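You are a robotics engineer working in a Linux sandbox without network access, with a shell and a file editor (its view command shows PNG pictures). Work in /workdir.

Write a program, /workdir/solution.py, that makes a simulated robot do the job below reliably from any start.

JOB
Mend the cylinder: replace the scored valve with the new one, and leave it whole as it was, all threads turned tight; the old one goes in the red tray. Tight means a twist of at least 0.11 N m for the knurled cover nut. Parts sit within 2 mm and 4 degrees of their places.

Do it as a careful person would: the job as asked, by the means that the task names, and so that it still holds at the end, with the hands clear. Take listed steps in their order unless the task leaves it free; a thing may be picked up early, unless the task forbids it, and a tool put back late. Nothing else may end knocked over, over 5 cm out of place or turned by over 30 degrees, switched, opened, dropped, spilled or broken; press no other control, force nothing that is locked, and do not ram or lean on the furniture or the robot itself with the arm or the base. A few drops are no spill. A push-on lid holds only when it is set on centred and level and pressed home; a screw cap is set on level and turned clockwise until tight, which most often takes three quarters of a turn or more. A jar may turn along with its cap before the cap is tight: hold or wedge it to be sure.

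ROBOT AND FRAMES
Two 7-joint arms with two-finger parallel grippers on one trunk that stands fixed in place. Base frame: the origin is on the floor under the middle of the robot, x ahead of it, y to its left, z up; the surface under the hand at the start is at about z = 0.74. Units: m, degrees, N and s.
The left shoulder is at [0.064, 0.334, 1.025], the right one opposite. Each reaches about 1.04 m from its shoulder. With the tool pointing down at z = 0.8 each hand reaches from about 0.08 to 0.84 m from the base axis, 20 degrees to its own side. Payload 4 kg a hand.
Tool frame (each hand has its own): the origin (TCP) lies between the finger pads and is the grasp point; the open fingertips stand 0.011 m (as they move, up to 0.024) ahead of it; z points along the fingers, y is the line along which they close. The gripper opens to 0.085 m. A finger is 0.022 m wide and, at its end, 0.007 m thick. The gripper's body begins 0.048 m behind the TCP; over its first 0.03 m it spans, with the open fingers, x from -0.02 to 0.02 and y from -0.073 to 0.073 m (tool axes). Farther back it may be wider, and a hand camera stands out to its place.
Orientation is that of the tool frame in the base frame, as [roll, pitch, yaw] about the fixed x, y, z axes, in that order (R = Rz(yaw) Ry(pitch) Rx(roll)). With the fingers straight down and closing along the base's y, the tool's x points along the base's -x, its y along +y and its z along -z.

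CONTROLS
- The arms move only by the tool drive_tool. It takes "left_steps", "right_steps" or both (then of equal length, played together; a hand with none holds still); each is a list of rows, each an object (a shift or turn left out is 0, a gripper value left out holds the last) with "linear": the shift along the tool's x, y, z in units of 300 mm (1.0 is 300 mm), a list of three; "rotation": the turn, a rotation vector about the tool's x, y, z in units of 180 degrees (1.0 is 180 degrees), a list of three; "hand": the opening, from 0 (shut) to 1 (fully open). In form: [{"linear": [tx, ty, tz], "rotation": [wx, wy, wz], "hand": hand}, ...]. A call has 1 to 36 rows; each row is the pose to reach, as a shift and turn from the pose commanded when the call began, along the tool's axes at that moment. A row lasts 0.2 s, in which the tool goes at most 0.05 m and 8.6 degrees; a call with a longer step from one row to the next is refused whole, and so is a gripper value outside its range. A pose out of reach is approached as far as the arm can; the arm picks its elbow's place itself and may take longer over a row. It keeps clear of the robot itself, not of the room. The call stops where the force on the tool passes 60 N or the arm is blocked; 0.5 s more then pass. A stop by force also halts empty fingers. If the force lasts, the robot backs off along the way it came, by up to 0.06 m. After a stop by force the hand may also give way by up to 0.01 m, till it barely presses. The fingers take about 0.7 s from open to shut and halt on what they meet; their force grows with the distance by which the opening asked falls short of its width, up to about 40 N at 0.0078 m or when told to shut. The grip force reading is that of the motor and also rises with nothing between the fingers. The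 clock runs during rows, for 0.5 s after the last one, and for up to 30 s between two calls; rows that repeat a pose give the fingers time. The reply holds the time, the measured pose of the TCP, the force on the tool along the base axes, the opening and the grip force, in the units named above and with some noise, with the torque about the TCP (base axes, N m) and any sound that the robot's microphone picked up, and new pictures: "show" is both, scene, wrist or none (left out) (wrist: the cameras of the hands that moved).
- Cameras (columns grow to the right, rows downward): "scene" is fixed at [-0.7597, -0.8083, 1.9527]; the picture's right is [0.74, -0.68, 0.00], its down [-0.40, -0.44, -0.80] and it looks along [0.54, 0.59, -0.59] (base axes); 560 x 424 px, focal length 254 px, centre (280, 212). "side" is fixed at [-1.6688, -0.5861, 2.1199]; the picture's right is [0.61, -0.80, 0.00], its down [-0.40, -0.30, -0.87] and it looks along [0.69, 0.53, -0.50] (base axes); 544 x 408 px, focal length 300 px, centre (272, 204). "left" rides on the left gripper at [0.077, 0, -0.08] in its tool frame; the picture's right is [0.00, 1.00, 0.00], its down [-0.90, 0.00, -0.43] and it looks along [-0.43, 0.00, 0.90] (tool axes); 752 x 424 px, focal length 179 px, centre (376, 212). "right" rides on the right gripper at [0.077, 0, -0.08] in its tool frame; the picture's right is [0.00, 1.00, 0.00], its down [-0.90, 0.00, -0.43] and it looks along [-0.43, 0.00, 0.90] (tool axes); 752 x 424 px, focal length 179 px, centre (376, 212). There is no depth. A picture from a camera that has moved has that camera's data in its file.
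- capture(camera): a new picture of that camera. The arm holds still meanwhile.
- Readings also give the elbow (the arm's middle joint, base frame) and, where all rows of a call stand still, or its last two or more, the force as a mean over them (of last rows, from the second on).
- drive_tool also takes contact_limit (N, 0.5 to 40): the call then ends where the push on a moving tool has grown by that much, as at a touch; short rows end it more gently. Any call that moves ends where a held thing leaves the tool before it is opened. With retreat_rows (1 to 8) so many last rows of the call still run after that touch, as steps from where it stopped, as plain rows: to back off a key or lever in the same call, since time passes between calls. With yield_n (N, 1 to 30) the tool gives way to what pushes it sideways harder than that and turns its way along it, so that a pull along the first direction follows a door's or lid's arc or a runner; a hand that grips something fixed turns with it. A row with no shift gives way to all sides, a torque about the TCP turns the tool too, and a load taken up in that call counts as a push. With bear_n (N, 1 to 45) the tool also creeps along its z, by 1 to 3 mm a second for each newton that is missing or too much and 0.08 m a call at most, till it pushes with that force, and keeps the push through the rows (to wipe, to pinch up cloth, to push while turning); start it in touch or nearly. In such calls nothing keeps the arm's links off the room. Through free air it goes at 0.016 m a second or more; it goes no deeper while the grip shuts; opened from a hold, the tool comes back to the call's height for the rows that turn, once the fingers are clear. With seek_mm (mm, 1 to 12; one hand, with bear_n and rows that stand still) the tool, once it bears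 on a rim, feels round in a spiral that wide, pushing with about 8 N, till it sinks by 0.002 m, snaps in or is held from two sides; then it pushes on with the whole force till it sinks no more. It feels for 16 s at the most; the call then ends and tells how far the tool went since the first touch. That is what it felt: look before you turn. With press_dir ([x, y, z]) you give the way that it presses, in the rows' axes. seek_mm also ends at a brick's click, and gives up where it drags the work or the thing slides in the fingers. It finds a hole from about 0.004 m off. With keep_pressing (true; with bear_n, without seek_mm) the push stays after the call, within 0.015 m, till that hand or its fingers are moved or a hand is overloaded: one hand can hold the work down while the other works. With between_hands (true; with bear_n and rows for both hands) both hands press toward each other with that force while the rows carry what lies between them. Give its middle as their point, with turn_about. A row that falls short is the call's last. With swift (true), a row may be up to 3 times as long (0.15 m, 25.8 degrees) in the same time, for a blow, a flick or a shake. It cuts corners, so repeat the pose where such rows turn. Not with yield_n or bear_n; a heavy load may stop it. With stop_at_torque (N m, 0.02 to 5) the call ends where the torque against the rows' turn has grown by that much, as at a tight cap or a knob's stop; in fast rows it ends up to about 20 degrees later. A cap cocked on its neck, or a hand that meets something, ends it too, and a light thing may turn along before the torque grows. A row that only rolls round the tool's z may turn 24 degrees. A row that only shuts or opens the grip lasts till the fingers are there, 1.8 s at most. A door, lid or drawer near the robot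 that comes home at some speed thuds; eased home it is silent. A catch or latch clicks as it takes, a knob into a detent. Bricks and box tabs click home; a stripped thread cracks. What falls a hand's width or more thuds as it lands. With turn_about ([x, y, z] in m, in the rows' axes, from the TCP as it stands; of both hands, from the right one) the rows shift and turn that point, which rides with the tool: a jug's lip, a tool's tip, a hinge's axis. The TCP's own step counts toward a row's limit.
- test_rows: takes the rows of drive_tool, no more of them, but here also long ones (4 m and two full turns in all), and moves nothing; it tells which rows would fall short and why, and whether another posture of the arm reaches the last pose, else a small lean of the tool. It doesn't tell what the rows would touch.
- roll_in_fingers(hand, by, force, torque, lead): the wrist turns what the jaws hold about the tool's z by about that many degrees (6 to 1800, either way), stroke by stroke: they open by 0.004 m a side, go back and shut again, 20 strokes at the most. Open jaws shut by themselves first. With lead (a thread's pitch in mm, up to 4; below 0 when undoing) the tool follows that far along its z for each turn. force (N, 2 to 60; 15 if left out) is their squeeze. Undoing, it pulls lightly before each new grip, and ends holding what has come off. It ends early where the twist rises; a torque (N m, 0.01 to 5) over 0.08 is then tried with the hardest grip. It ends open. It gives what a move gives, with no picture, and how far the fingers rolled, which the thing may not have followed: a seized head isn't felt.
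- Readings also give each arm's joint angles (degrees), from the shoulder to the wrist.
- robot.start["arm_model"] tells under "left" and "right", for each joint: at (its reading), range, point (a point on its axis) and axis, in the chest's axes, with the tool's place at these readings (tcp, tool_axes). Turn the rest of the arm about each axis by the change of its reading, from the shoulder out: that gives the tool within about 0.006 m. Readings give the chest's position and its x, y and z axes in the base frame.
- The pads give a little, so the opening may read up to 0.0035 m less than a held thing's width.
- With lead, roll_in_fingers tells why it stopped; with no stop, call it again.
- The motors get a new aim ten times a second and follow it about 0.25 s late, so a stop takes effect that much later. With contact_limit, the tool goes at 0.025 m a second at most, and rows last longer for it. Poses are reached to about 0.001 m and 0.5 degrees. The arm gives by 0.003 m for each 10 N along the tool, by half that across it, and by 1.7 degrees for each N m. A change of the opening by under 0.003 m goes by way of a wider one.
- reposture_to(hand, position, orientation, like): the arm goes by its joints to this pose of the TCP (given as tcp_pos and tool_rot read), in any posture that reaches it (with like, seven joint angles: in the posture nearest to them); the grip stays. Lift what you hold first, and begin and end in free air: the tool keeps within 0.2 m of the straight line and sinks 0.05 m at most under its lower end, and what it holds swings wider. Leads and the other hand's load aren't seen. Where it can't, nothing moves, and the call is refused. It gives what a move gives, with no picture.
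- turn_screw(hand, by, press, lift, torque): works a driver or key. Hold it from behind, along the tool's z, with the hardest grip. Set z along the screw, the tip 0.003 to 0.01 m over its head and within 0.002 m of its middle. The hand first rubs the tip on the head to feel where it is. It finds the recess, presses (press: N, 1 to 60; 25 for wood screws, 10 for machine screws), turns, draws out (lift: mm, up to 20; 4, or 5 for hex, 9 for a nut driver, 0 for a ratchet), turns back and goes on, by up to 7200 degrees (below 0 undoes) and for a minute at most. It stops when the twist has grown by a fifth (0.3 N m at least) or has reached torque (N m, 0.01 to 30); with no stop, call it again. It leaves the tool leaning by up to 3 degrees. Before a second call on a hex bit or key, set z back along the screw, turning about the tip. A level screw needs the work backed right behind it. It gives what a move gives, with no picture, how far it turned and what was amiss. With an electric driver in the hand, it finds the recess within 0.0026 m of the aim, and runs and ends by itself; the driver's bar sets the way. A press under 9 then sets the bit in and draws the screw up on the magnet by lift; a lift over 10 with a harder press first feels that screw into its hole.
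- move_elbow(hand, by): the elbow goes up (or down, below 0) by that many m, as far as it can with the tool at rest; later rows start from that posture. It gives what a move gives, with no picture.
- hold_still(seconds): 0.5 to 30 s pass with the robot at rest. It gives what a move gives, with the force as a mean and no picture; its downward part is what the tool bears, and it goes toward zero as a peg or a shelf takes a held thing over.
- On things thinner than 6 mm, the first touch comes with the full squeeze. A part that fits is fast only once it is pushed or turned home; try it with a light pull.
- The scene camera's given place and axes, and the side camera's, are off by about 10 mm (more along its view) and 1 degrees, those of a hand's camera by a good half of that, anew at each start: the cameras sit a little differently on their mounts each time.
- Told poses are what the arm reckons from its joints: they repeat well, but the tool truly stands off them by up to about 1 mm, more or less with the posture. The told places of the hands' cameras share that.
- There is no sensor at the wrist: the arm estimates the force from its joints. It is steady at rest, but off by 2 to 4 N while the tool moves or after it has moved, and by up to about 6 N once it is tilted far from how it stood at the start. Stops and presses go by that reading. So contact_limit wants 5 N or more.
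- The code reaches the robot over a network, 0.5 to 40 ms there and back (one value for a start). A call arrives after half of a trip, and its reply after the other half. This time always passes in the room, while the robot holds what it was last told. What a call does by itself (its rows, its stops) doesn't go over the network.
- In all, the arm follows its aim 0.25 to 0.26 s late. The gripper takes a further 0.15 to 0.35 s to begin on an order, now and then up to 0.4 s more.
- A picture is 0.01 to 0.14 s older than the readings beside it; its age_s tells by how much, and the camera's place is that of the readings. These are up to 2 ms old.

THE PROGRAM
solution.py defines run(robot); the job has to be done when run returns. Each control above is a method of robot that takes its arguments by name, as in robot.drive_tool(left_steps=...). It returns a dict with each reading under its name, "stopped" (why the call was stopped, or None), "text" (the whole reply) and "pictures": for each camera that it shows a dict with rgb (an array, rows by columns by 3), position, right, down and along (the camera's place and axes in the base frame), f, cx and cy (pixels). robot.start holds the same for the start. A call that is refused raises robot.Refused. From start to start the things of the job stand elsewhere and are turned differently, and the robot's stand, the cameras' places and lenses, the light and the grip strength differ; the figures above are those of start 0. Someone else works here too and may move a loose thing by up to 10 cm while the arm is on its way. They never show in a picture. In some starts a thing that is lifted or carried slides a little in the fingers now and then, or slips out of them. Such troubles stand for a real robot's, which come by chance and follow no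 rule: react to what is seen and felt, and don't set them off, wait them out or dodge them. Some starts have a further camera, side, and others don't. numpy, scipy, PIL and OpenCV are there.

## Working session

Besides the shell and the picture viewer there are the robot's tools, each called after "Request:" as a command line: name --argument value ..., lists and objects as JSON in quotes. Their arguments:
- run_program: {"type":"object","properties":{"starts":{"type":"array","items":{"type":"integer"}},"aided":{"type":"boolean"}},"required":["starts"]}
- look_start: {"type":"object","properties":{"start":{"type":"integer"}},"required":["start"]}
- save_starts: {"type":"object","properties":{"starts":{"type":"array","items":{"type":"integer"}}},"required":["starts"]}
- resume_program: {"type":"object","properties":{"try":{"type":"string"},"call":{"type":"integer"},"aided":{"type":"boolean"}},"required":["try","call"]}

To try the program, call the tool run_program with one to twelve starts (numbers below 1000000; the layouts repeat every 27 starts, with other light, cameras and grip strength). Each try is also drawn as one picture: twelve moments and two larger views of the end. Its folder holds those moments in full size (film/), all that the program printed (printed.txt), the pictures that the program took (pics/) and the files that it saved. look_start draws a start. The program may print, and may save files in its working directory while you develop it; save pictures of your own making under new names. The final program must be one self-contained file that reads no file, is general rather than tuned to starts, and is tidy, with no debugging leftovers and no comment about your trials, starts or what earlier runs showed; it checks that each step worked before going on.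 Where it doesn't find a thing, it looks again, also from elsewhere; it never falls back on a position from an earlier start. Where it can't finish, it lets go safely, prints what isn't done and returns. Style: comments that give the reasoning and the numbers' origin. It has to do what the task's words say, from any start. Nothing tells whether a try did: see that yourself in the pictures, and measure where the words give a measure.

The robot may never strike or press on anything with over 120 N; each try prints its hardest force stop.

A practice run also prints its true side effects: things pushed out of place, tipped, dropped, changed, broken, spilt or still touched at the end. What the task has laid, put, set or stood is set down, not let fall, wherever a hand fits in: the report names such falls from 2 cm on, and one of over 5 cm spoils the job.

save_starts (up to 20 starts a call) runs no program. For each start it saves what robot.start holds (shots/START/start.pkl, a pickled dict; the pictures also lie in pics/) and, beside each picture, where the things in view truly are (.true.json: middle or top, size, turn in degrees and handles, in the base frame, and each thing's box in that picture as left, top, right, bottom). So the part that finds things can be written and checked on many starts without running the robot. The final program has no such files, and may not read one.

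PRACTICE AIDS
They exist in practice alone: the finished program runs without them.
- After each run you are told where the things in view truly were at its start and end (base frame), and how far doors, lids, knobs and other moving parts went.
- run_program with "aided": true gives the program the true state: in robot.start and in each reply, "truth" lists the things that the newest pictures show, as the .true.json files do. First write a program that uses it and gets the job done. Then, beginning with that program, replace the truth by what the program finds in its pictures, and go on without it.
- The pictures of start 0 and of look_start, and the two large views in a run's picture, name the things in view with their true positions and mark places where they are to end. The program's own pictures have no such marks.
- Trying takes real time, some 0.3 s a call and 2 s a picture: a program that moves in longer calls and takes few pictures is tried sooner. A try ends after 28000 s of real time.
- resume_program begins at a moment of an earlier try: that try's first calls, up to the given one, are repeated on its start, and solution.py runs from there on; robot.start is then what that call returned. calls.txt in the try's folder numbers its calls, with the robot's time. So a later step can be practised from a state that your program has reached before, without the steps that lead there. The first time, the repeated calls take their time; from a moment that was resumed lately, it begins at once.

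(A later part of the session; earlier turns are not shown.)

```bash
cd /workdir && cat dev/base.py dev/e5.py; cat dev/h.py
```

```text
import numpy as np, cv2, pickle
from scipy.spatial.transform import Rotation as Rot

def down(yaw=0.0, lean=0.0):
    return Rot.from_euler('z', yaw, degrees=True).as_matrix() @ Rot.from_euler('y', -lean, degrees=True).as_matrix() @ np.diag([-1., 1., -1.])

class Arm:
    def __init__(s, robot, side='right'):
        s.robot, s.side, s.r = robot, side, robot.start
        s.sync()
    def sync(s):
        s.cp, s.cR = s.p, s.R
    def call(s, name, **kw):
        s.r = getattr(s.robot, name)(**kw); s.log(name)
        if name != 'hold_still': s.sync()
    def truth(s, *names):
        r = s.robot.capture(camera=s.side)
        for t in r.get('truth') or []:
            if any(n in t['name'] for n in names): print('   T', t['name'], t.get('centre'), t.get('yaw'), t.get('tilt'))
    def g(s, k): return s.r[f'{s.side}_{k}']
    @property
    def p(s): return np.array(s.g('tcp_pos'), float)
    @property
    def R(s): return Rot.from_euler('xyz', s.g('tool_rot'), degrees=True).as_matrix()
    def log(s, tag=''):
        r = s.r
        print(tag, 't', r['t'], s.g('tcp_pos'), s.g('tool_rot'), 'F', s.g('contact_force'), 'M', s.g('moment'), 'w', s.g('gripper_width'), s.g('gripper_force'), 'j', s.g('joint angles'), 'stop:', r['stopped'])
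        extra = [l for l in r['text'].split('\n') if not l.startswith(('left', 'right', 'chest', 't:', 'stopped'))]
        if extra: print('   >>', extra)
    def drive(s, rows, **kw):
        s.r = s.robot.drive_tool(**{s.side + '_steps': rows}, **kw)
        return s.r
    def move(s, p=None, R=None, hand=None, step=0.04, turn=8.0, hold=0, **kw):
        p = s.cp if p is None else np.array(p, float)
        R = s.cR if R is None else R
        while True:
            d = s.cR.T @ (p - s.cp)
            w = Rot.from_matrix(s.cR.T @ R).as_rotvec(degrees=True)
            n = max(1, int(np.ceil(max(np.linalg.norm(d) / step, np.linalg.norm(w) / turn))))
            m = min(n, 36 - hold)
            rows = [dict(linear=(d * k / n / .3).tolist(), rotation=(w * k / n / 180).tolist()) for k in list(range(1, m + 1)) + [m] * hold]
            if hand is not None:
                for r in rows: r['hand'] = float(np.clip(hand / .085, 0, 1))
            s.drive(rows, **kw)
            s.cp, s.cR = s.cp + s.cR @ d * m / n, s.cR @ Rot.from_rotvec(w * m / n, degrees=True).as_matrix()
            if s.r['stopped']: s.sync()
            if m == n or s.r['stopped']: return s.r
    def grip(s, w, n=1):
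        return s.drive([dict(hand=float(np.clip(w / .085, 0, 1)))] * n)
    def snap(s, name, *names):
        r = s.robot.capture(camera=s.side)
        pic = r['pictures'][s.side]
        pickle.dump(dict(pic=pic, p=s.p, R=s.R, truth=r.get('truth'), w=s.g('gripper_width'), keys=list(r)), open(f'{name}.pkl', 'wb'))
        for t in r.get('truth') or []:
            if any(n in t['name'] for n in names): print('   T', t['name'], t.get('centre'), t.get('yaw'), t.get('tilt'))
        return pic
    def look(s, target, dist, yaw, lean):
        R = down(yaw, lean)
        cam = np.array(target) - dist * (R @ [-.43, 0, .903])
        return s.move(cam - R @ [.077, 0, -.08], R)
    def roll(s, deg, dz=0, **kw):
        n = int(np.ceil(abs(deg) / 23.9))
        s.drive([dict(linear=[0, 0, dz * k / n / .3], rotation=[0, 0, deg * k / n / 180]) for k in range(1, n + 1)], **kw)
        s.cp = s.cp + s.cR[:, 2] * dz
        s.cR = s.cR @ Rot.from_euler('z', deg, degrees=True).as_matrix()
        if s.r['stopped'] or 'bear_n' in kw: s.sync()
import builtins, traceback
LOG = open('log.txt', 'w')
def print(*a): builtins.print(*a, file=LOG, flush=True)
def wrap(a): return (a + 180) % 360 - 180
def yaw_of(R): return np.degrees(np.arctan2(-R[1,0], -R[0,0]))
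def run(robot):
    try: job(robot)
    except Exception: builtins.print(traceback.format_exc()[-400:])
def job(robot):
    a = Arm(robot); L = Arm(robot, 'left')
    W = {}
    def note(tr):
        for t in tr or []:
            if 'nut' not in t['name']: W[t['name']] = t
    note(robot.start['truth'])
    cnt = [0]
    def snap(name, what=None):
        cnt[0] += 1
        r = robot.capture(camera='right'); a.r['truth'] = r['truth']
        pickle.dump(dict(pic=r['pictures']['right'], p=a.p, R=a.R, truth=r['truth'], w=a.g('gripper_width')), open(f'{cnt[0]:03d}_{name}.pkl', 'wb'))
        note(r['truth'])
        return near(what, 'snap ' + name) if what else None
    def near(what, tag):
        c = [t for t in a.r.get('truth') or [] if what in t['name']]
        if not c: print('  N', tag, 'unseen'); return None
        t = min(c, key=lambda t: np.linalg.norm(t['centre'] - a.p))
        print('  N', tag, a.r['t'], what, t['centre'], t['yaw'], t['tilt'], 'rel', ((t['centre'] - a.p) @ a.R * 1000).round(1), round(wrap(t['yaw'] - yaw_of(a.R))), 'w', a.g('gripper_width'), a.g('gripper_force'), a.r['stopped'], a.r.get('sound'))
        return t
    def exact(p, yaw):
        a.move(p, down(yaw), hold=2)
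        for k in range(2):
            e = a.p - p; print('  err', (e * 1000).round(1))
            a.sync()
            if np.linalg.norm(e) < .0005: break
            a.move(p, down(yaw), hold=2)
    def travel(p, yaw, what=None, hand=None):
        def chk(tag):
            if what: near(what, tag)
            if a.r['stopped']: a.log(tag)
            if what and (a.r['stopped'] or a.g('gripper_width') < .008):
                snap('lost', what); a.call('hold_still', seconds=2); a.move([*a.cp[:2], .95], hand=.085); snap('lost', what); raise RuntimeError('lost ' + what)
        if a.cp[2] < .893: a.move([*a.cp[:2], .897]); chk('up')
        j = a.g('joint angles')[6]; d = wrap(j + yaw - yaw_of(a.cR)) - j
        if abs(d) > 10:
            a.roll(-d); chk('roll'); t0 = a.r['t']; e0 = a.g('elbow')
            if abs(a.g('joint angles')[2]) > 35:
                a.r = robot.move_elbow(hand='right', by=.3); a.log(f'elbow {t0} {e0} {a.g("elbow")}'); chk('elbow')
        a.move([*p[:2], max(p[2], .897)], down(yaw), hand=hand); chk('over')
        exact(np.array(p), yaw); chk('there')
    def bear(n=5):
        a.drive([{}] * 8, bear_n=n); a.log('bear'); a.sync()
    L.move([.40, .25, 1.10], down(0)); L.log('left')
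    C = np.array(W['steam chest cover']['centre'][:2])
    travel([*C, 1.04], 180)
    for i, d in enumerate([(-.02, .12), (-.02, -.12), (-.14, 0)]):
        a.move([*(C + d), 1.04], hold=2); snap(f'survey{i}')
    for i, (y, d, z) in enumerate([(180, (0, 0), .96), (270, (0, 0), .89), (270, (.05, 0.02), .90), (180, (0, 0), .89), (90, (0, 0), .89), (90, (-.05, -0.02), .90), (20, (0, 0), .89)]):
        travel([*(C + d), z], y); snap(f'cal{i}')
    travel([*C, .91], 180)
    for i, t in enumerate((-20, 20)):
        a.move([*C, .91], down(180) @ Rot.from_euler('x', t, degrees=True).as_matrix(), hold=3); a.log('tilt'); snap(f'tilt{i}')
    a.move([*C, .91], down(180), hand=0.003); exact(np.array([*(C + [0, .032]), .872]), 180); snap('shut'); bear(); a.call('hold_still', seconds=.5)
    obst = [(np.array(t['centre'][:2]), np.hypot(*t['size'][:2]) / 2) for n, t in W.items() if 'centre' in t and 'leaflet' not in n] + [(C, .1)]
    def spot(r):
        g = np.array([(x, y) for x in np.arange(.36, C[0] + .03, .01) for y in np.arange(-.75, -.25, .01)])
        g = g[np.min([np.linalg.norm(g - c, axis=1) - q for c, q in obst], 0) > r]
        p = g[np.linalg.norm(g - C, axis=1).argmin()]; obst.append((p, r - .03)); return p
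    def away(p): return np.degrees(np.arctan2(*(C - p)[::-1]))
    studs = [C + [.0335 * sx, .0415 * sy] for sx, sy in [(-1, 1), (1, -1), (1, 1), (-1, -1)]]
    cs = spot(.09); spots = [spot(.045) for s in studs]
    def tyaw(p): return min((90, 180, 270), key=lambda y: abs(wrap(y - away(p))))
    for i, nut in enumerate(studs):
        travel([*nut, .885], 60, hand=.028); snap(f'pre{i}')
        a.move([*nut, .8655], down(60), step=.005, contact_limit=10); a.log()
        for k in range(7):
            a.grip(.010 if k else 0); a.roll(-270, -.00075); a.grip(.025); a.roll(270)
        for k in range(6):
            a.call('roll_in_fingers', hand='right', by=-1800, force=25, lead=-1.0)
            if a.r['stopped']: break
        snap(f'off{i}', 'nut')
        travel([*spots[i], .773], tyaw(spots[i]), 'nut'); snap(f'held{i}', 'nut'); bear(); near('nut', 'down')
        a.grip(.04); a.move([*spots[i], .79], hold=2); snap(f'put{i}', 'nut')
    travel([*C, .895], 180, hand=.04); snap('cov0')
    a.move([*C, .865], step=.005, contact_limit=10); a.grip(0); snap('cov1', 'chest cover')
    a.move([*C, .897], step=.004, contact_limit=15); snap('cov2', 'chest cover')
    travel([*cs, .778], tyaw(cs), 'chest cover'); snap('cov3', 'chest cover'); bear()
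    a.grip(.06); a.move([*cs, .81], hold=2); snap('cov4', 'chest cover')
    travel([*(C + [0, .05]), .88], 90, hand=.085); snap('in0', 'scored')
    travel([*(C + [0, -.002]), .88], 90, hand=.03); snap('in1', 'scored')
    a.move([*(C + [0, -.002]), .844], step=.005, contact_limit=10); a.log(); a.grip(0); a.log(); snap('old0', 'scored')
    a.move([*(C + [0, -.002]), .897], step=.004, contact_limit=15); a.log(); snap('old1', 'scored')
    tr = np.array(W['red tray']['centre'][:2]); travel([*tr, .897], tyaw(tr), 'scored'); snap('tray0', 'red tray')
    tr = np.array(W['red tray']['centre'][:2]); travel([*tr, .785], tyaw(tr), 'scored'); snap('old2', 'scored'); bear()
    a.grip(.04); a.move([*tr, .82], hold=2); snap('tray1', 'scored')
    travel([*(C + [0, .05]), .88], 90, hand=.085); snap('empty')
    for k in range(2):
        v = W['new valve']; p = np.array(v['centre'][:2]); u = np.array([np.cos(np.radians(v['yaw'])), np.sin(np.radians(v['yaw']))])
        flip = int(abs(wrap(v['yaw'] - away(p))) > 90); y = v['yaw'] + 180 * flip; p = p - .0035 * u
        travel([*p, (.88, .80)[k]], y, hand=.04); snap(f'new{k}', 'new valve')
    a.move([*p, .772], step=.005, contact_limit=10); a.log(); a.grip(0); snap('new2', 'new valve')
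    q = C + [0, -.002]; travel([*q, .872], -90 + 180 * flip, 'new valve'); t = snap('new3', 'new valve')
    if t: q = q + C + [0, -.0055] - t['centre'][:2]; exact(np.array([*q, .872]), -90 + 180 * flip + wrap(-90 - t['yaw']))
    a.move([*q, .848], step=.003, contact_limit=8); a.log(); bear(); snap('new4', 'new valve'); a.grip(.03); a.move([*q, .88], step=.01, hold=2); snap('new5', 'new valve')
    travel([*(C + [0, .05]), .88], 90, hand=.085); snap('new6', 'new valve')
    for k in range(2):
        v = W['steam chest cover']; p = np.array(v['centre'][:2]); y = min((v['yaw'] + 90, v['yaw'] - 90), key=lambda y: abs(wrap(y - tyaw(cs))))
        travel([*p, (.88, .81)[k]], y, hand=.045); snap(f'cov{5+k}', 'chest cover')
    a.move([*p, .771], step=.005, contact_limit=10); a.grip(0); snap('cov7', 'chest cover')
    travel([*C, .888], 180, 'chest cover'); t = snap('cov8', 'chest cover'); q = C
    if t: q = 2 * C - t['centre'][:2]; exact(np.array([*q, .888]), 180)
    a.move([*q, .868], step=.003, contact_limit=8); a.log(); bear(8)
    if a.p[2] > .872: a.drive([{}] * 8, bear_n=10, seek_mm=3); a.log('seek'); a.sync()
    snap('cov9', 'chest cover'); a.grip(.04)
    for i, nut in enumerate(studs):
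        p = spots[i]
        travel([*p, .79], tyaw(p), hand=.04); p = np.array(snap(f'get{i}', 'nut')['centre'][:2])
        exact(np.array([*p, .785]), tyaw(spots[i])); a.move([*p, .7655], step=.005, contact_limit=10); a.grip(0); snap(f'got{i}', 'nut')
        travel([*nut, .892], 270, 'nut'); t = snap(f'hover{i}', 'nut')
        q = nut + (a.p[:2] - t['centre'][:2] if t else 0); exact(np.array([*q, .882]), 270); snap(f'low{i}', 'nut')
        bear()
        if a.p[2] > .874: a.drive([{}] * 8, bear_n=8, seek_mm=3); a.log('seek'); a.sync()
        snap(f'on{i}', 'nut')
        for k in range(8):
            a.roll(240, .00067, stop_at_torque=.15); a.log('fw'); a.grip(.025)
            if k == 0: a.move(a.p + [0, 0, .0005])
            a.roll(-240)
            if k < 7: a.grip(.011)
        snap(f'most{i}', 'nut')
        for k in range(3):
            a.call('roll_in_fingers', hand='right', by=1800, force=15, lead=1.0, torque=.17)
            if a.r['stopped']: break
        a.move([*a.cp[:2], .89], hold=2); snap(f'tight{i}', 'nut')
    travel([*C, .96], 180, hand=.085); snap('end')
import glob,pickle,time,sys
for f in sorted(glob.glob('/workdir/src/[1-9]*.py')): exec(compile(open(f).read(),f,'exec'))
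np.set_printoptions(suppress=True,linewidth=200,precision=2)
STARTS=[1,2,3,4,5,6,7,8,10,11,16,24]
def load(s,name,lens,run='011'):
    f=glob.glob(f'/workdir/runs/{run}_start{s}/*_{name}.pkl')
    if not f: return None
    d=pickle.load(open(sorted(f)[-1],'rb')); v=View(d['pic'],pose(d['p']*1000,axes=d['R']),d['w']*1000,lens); v.truth=d['truth']; v.name=f'{s} {name}'; return v
def start_view(s,lens):
    d=pickle.load(open(f'/workdir/shots/{s}/start.pkl','rb'))
    v=View(d['pictures']['right'],pose(np.array(d['right_tcp_pos'])*1000,axes=Rotation.from_euler('xyz',d['right_tool_rot'],degrees=True).as_matrix()),85,lens)
    import json; v.truth=json.load(open(glob.glob(f'/workdir/shots/{s}/pics/*right*.true.json')[0])); v.name=f'{s} start'
    if isinstance(v.truth,dict): v.truth=v.truth.get('things')
    return v
def true(v,what,near=None):
    c=[t for t in v.truth if what in t['name'] and 'centre' in t and 'goal' not in t['name']]
    if not c: return None
    near=v.tool[:3,3] if near is None else near
    t=min(c,key=lambda t:np.linalg.norm(np.array(t['centre'])*1000-near)); return pose(np.array(t['centre'])*1000,t['yaw'])
def overlay(v,items,at=None,half=60,sc=5,mask=True):
    u=v.project((items[0][1] if at is None else at)[:3,3]).round()
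    im=cv2.getRectSubPix(np.ascontiguousarray(v.rgb[...,::-1]),(2*half+1,2*half+1),tuple(u)); im=cv2.resize(im,None,fx=sc,fy=sc,interpolation=cv2.INTER_CUBIC); im=(255*(im/255.)**.7).astype(np.uint8)
    if mask:
        m=cv2.resize(cv2.getRectSubPix(v.clear,(2*half+1,2*half+1),tuple(u)),None,fx=sc,fy=sc); im[(m>.3)&(m<.7)]=(255,0,255)
    for (sh,T),col in zip(items,[(255,255,0),(0,255,0),(0,0,255)]*9):
        if sh is None: continue
        for q in v.project(placed(T,sh.outline(T,v)[0])): cv2.circle(im,tuple(int(a) for a in (q-u+half+.5)*sc),1,col,-1)
    cv2.putText(im,v.name,(3,14),0,.5,(0,255,0),1); return im
def sheet(ims,cols,name='a'):
    ims=list(ims)
    while len(ims)%cols: ims.append(ims[0]*0)
    cv2.imwrite(f'/workdir/pics/{name}.png',np.vstack([np.hstack(ims[i:i+cols]) for i in range(0,len(ims),cols)]))
def cal(s):
    e,z,T=pickle.load(open('/workdir/dev/cal.pkl','rb'))[s]; lens=Lens(); lens.error,lens.zoom=e,z; return lens,T
def tune(make,a,groups,fixed=()):
    a=np.array(a,float)
    for st in (.6,.4,.2,.1):
        sh=make(a); groups=[(V,fit(sh,V,T,step=1)[0]) for V,T in groups]
        def tot(a):
            sh=make(a); b,n=sum(v.agreement(sh,T,np.eye(4)[None]) for V,T in groups for v in V); return (b/n)[0]
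        cur=tot(a)
        for i in range(len(a)):
            if i in fixed: continue
            for d in (-st,st):
                while True:
                    b=a.copy(); b[i]+=d; q=tot(b)
                    if q>cur: a,cur=b,q
                    else: break
        print(a,cur)
    return make(a),groups
def plan(v,T,z,half,res):
    g=np.arange(-half,half,res)+res/2; X,Y=np.meshgrid(g,-g)
    uv=v.project(placed(T,np.dstack([X,Y,X*0+z]))).astype(np.float32)
    im=cv2.remap(np.ascontiguousarray(v.rgb[...,::-1]),uv[...,0],uv[...,1],cv2.INTER_CUBIC); im=(255*(im/255.)**.6).astype(np.uint8)
    st=10 if half>40 else 5
    for a in range(-half,half+1,st):
        for b in range(-half,half+1,st): cv2.drawMarker(im,(int((a+half)/res),int((half-b)/res)),(255,255,0) if a%50 or b%50 else (0,0,255),0,5 if a%50 or b%50 else 11,1)
    return im
```

```bash
cd /workdir && ls dev runs | head -120; ls runs/011_start1 | head -80; df -h /workdir | tail -1
```

```text
dev:
base.py
cal.pkl
cal_008_start0.pkl
cal_008_start27.pkl
e1.py
e2.py
e3.py
e4.py
e5.py
h.py
show.py
t1.py
t2.py
t3.py
t4.py
t5.py
u1.py
u10.py
u11.py
u2.py
u3.py
u4.py
u5.py
u6.py
u7.py
u8.py
u9.py
vis0.py

runs:
003_start0
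004_start0
005_start0
006_start0
007_start0
008_start0
008_start27
009_start0
010_start1
010_start10
010_start11
010_start16
010_start2
010_start24
010_start3
010_start4
010_start5
010_start6
010_start7
010_start8
011_start1
011_start10
011_start11
011_start16
011_start2
011_start24
011_start3
011_start4
011_start5
011_start6
011_start7
011_start8
001_survey0.pkl
002_survey1.pkl
003_survey2.pkl
004_cal0.pkl
005_cal1.pkl
006_cal2.pkl
007_cal3.pkl
008_cal4.pkl
009_cal5.pkl
010_cal6.pkl
011_tilt0.pkl
012_tilt1.pkl
013_shut.pkl
014_pre0.pkl
015_off0.pkl
016_held0.pkl
017_put0.pkl
018_pre1.pkl
019_off1.pkl
020_held1.pkl
021_put1.pkl
022_pre2.pkl
023_off2.pkl
024_held2.pkl
025_put2.pkl
026_pre3.pkl
027_off3.pkl
028_held3.pkl
029_put3.pkl
030_cov0.pkl
031_cov1.pkl
032_cov2.pkl
033_cov3.pkl
034_cov4.pkl
035_in0.pkl
036_in1.pkl
037_old0.pkl
038_old1.pkl
039_lost.pkl
040_lost.pkl
calls.txt
film
film.png
log.txt
pics
printed.txt
solution.py
/dev/vda        252G  3.0G   79G   4% /
```

View /workdir/start0/pics/000_right.png

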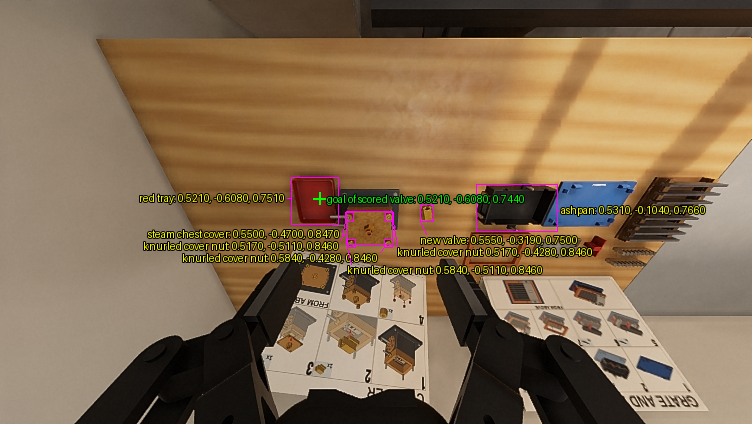

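```bash
cd /workdir && cat dev/u11.py; echo ------; cat dev/u10.py | head -60; echo -----; cat runs/011_start2/printed.txt | head -40; grep -n "roll_in" runs/011_start2/log.txt | cut -c1-330 | head -20
```

```text
exec(open('dev/h.py').read())
ims=[]
for s in STARTS:
    t0=time.time(); l0,C0=cal(s); lens=Lens(); V=[start_view(s,lens)]+[load(s,n,lens) for n in ('survey0','survey1','survey2','cal1','cal2','cal3','cal4','cal5')]
    C=search(CYLINDER,V[:1],pose((520,-400,740)),300,6,yaws=range(0,180,15),keep=12,free=UPRIGHT)[0][0]; C[2,3]=740
    S=[(v,*m) for v in V[1:] for m in sight_marks(v,C)]; C=calibrate(lens,S,C)
    q=[score_of(CYLINDER,V,C@turn(z=a)) for a in (0,180)]; C=C@turn(z=180*np.argmax(q))
    tb=Table(C,V); new,tray=Valve('new'),Tray('tray'); out=[]
    for p,w in((new,'new valve'),(tray,'red tray')):
        g=tb.patches_of(p,V,[Cover('c',C@shift(z=94))]); T=[t for t in (true(v,w) for v in V) if t is not None][0]; T[2,3]=740; out+=[len(g),(g[0]-T[:3,3]).round()]; p.frame=T
    for v in V: tb.learn(v,[new,tray])
    P=[new,tray]
    for k in range(5):
        p=Nut('n') if k<4 else Cover('c'); p.frame=pose(tb.free_place(P,p.shape.radius+(32 if k<4 else 18),C[:3,3]),90); P.append(p)
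    H=tb.heights(P)
    print(s,relative(C0,C)[:2,3],np.round(q,2),len(S),*out,round(time.time()-t0))
    im=cv2.applyColorMap(np.clip(np.sqrt(H)*18,0,255).astype(np.uint8),cv2.COLORMAP_TURBO)[::-1,::-1]; ims.append(cv2.resize(im,None,fx=2,fy=2,interpolation=0))
sheet(ims,4)
------
exec(open('dev/h.py').read())
def biased(v,what,off,C,z=None):
    t=true(v,what)
    if t is None: return None
    T=shift(*(C[:3,3]-np.r_[np.round(C[:2,3]/10)*10,740]))@t@shift(*off)
    if z: T[2,3]=z
    return T
print('in hand, z only')
for what,sh,off,names in (('nut',NUT,(0,0,-6),[f'{n}{i}' for n in('hover','held','low','on','off') for i in range(4)]),('new valve',VALVE,(-2.1,0,-10),['new3','new4']),('scored',VALVE,(-2.1,0,-10),['old1','old2','tray0'])):
    E=[]
    for s in STARTS:
        lens,C=cal(s)
        for n in names:
            v=load(s,n,lens)
            if v is None or true(v,what) is None: continue
            T0=biased(v,what,off,C)
            T,q=search(sh,[v],T0,0,1,heights=around(10,.5),free=('z',))[0]
            e=[T[2,3]-T0[2,3],q]; E.append(e)
            if abs(e[0])>2.2: print('  ',s,n,np.round(e,2))
    print(what,len(E),np.mean(E,0),np.std(E,0),np.min(E,0)[-1])
print('on table')
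for what,sh,off,names,yaws,z in (('nut',NUT,(0,0,0),['get0','get1','put2','new0','tray0'],(0,),740),('new valve',VALVE,(-2.1,0,0),['new0','new1'],range(0,360,15),740),('scored',VALVE,(-2.1,0,0),['tray1'],range(0,360,15),744),('chest cover',COVER,(0,0,0),['cov5','cov6','cov4'],range(-90,90,10),740),('red tray',TRAY,(0,0,0),['tray0','tray1','survey1'],range(-90,90,10),740)):
  for n in names:
    E=[]
    for s in STARTS:
        lens,C=cal(s); v=load(s,n,lens)
        if v is None or true(v,what) is None: continue
        T0=biased(v,what,off,C,z)
        r=search(sh,[v],T0@pose((3,-4,0),7),14,2,yaws); T,q=r[0]
        other=[b for a,b in r if abs(wrap(yaw_of(a)-yaw_of(T)))>20]+[0]
        neg=search(sh,[v],pose((330,-420,740)),14,2,yaws)[0][1]
        e=np.r_[relative(T0,T)[:2,3],wrap(yaw_of(T)-yaw_of(T0))*(sh is not NUT),q,q-other[0],neg]; E.append(e)
        if np.abs(e[:3]).max()>2: print('  ',s,n,e)
    print(what,n,len(E),np.mean(E,0),np.std(E,0),'min',np.min(E,0)[3:5],'neg',np.max(E,0)[5].round(2))
-----
46:roll_in_fingers t 188.4 [0.5147, -0.4284, 0.8774] [-179.9, 0.1, -170.2] F [0.1, -0.2, -1.7] M [-0.21, -0.07, -0.32] w 0.0147 32.9 j [-41.5, 40.8, -47.7, 96.0, 34.5, 58.8, 172.1] stop: it has come off its thread and is still held
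68:roll_in_fingers t 310.5 [0.5828, -0.5113, 0.877] [179.9, -0.2, 169.8] F [-0.7, -0.9, -1.9] M [-0.08, -0.1, 0.01] w 0.0147 32.5 j [-35.1, 45.5, -30.1, 76.5, 23.3, 64.3, 172.2] stop: it has come off its thread and is still held
88:roll_in_fingers t 432.5 [0.5825, -0.4279, 0.8775] [-179.7, 0.2, -170.1] F [-1.3, 0.9, -0.1] M [-0.28, -0.22, -0.25] w 0.0147 32.2 j [-36.0, 48.2, -48.1, 82.0, 37.7, 66.4, 172.2] stop: it has come off its thread and is still held
108:roll_in_fingers t 548.4 [0.5162, -0.511, 0.8768] [-179.9, -0.1, -179.9] F [0.1, 0.6, -1.3] M [-0.18, -0.04, -0.26] w 0.0147 32.3 j [-49.5, 43.8, -47.7, 90.7, 35.6, 61.8, 172.4] stop: it has come off its thread and is still held
266:roll_in_fingers t 854.0 [0.5162, -0.4277, 0.8641] [-179.6, 0.1, -66.4] F [-0.2, 0.6, -2.8] M [-0.14, -0.06, -0.31] w 0.024 0.1 j [-5.6, 32.7, 10.3, 98.5, -7.7, 49.2, -47.1] stop: the twist at the wrist rose to the torque asked for
305:roll_in_fingers t 1010.7 [0.5836, -0.5106, 0.8638] [179.9, 0.0, -21.4] F [-0.4, 0.4, -1.5] M [-0.09, -0.11, -0.12] w 0.024 0.0 j [-28.8, 44.1, -17.7, 77.9, 14.3, 60.2, -12.7] stop: the twist at the wrist rose to the torque asked for
345:roll_in_fingers t 1162.5 [0.5833, -0.4275, 0.864] [-180.0, 0.1, -69.1] F [0.6, -0.9, -2.4] M [0.17, 0.03, -0.12] w 0.024 0.0 j [-7.8, 39.9, 4.9, 83.7, -3.9, 56.5, -55.3] stop: the twist at the wrist rose to the torque asked for
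384:roll_in_fingers t 1306.8 [0.5163, -0.5109, 0.864] [-180.0, 0.1, -64.6] F [-0.5, 0.6, -2.9] M [-0.2, -0.24, -0.25] w 0.024 0.1 j [-22.5, 35.5, -1.2, 92.6, 0.9, 52.0, -43.6] stop: the twist at the wrist rose to the torque asked for
```

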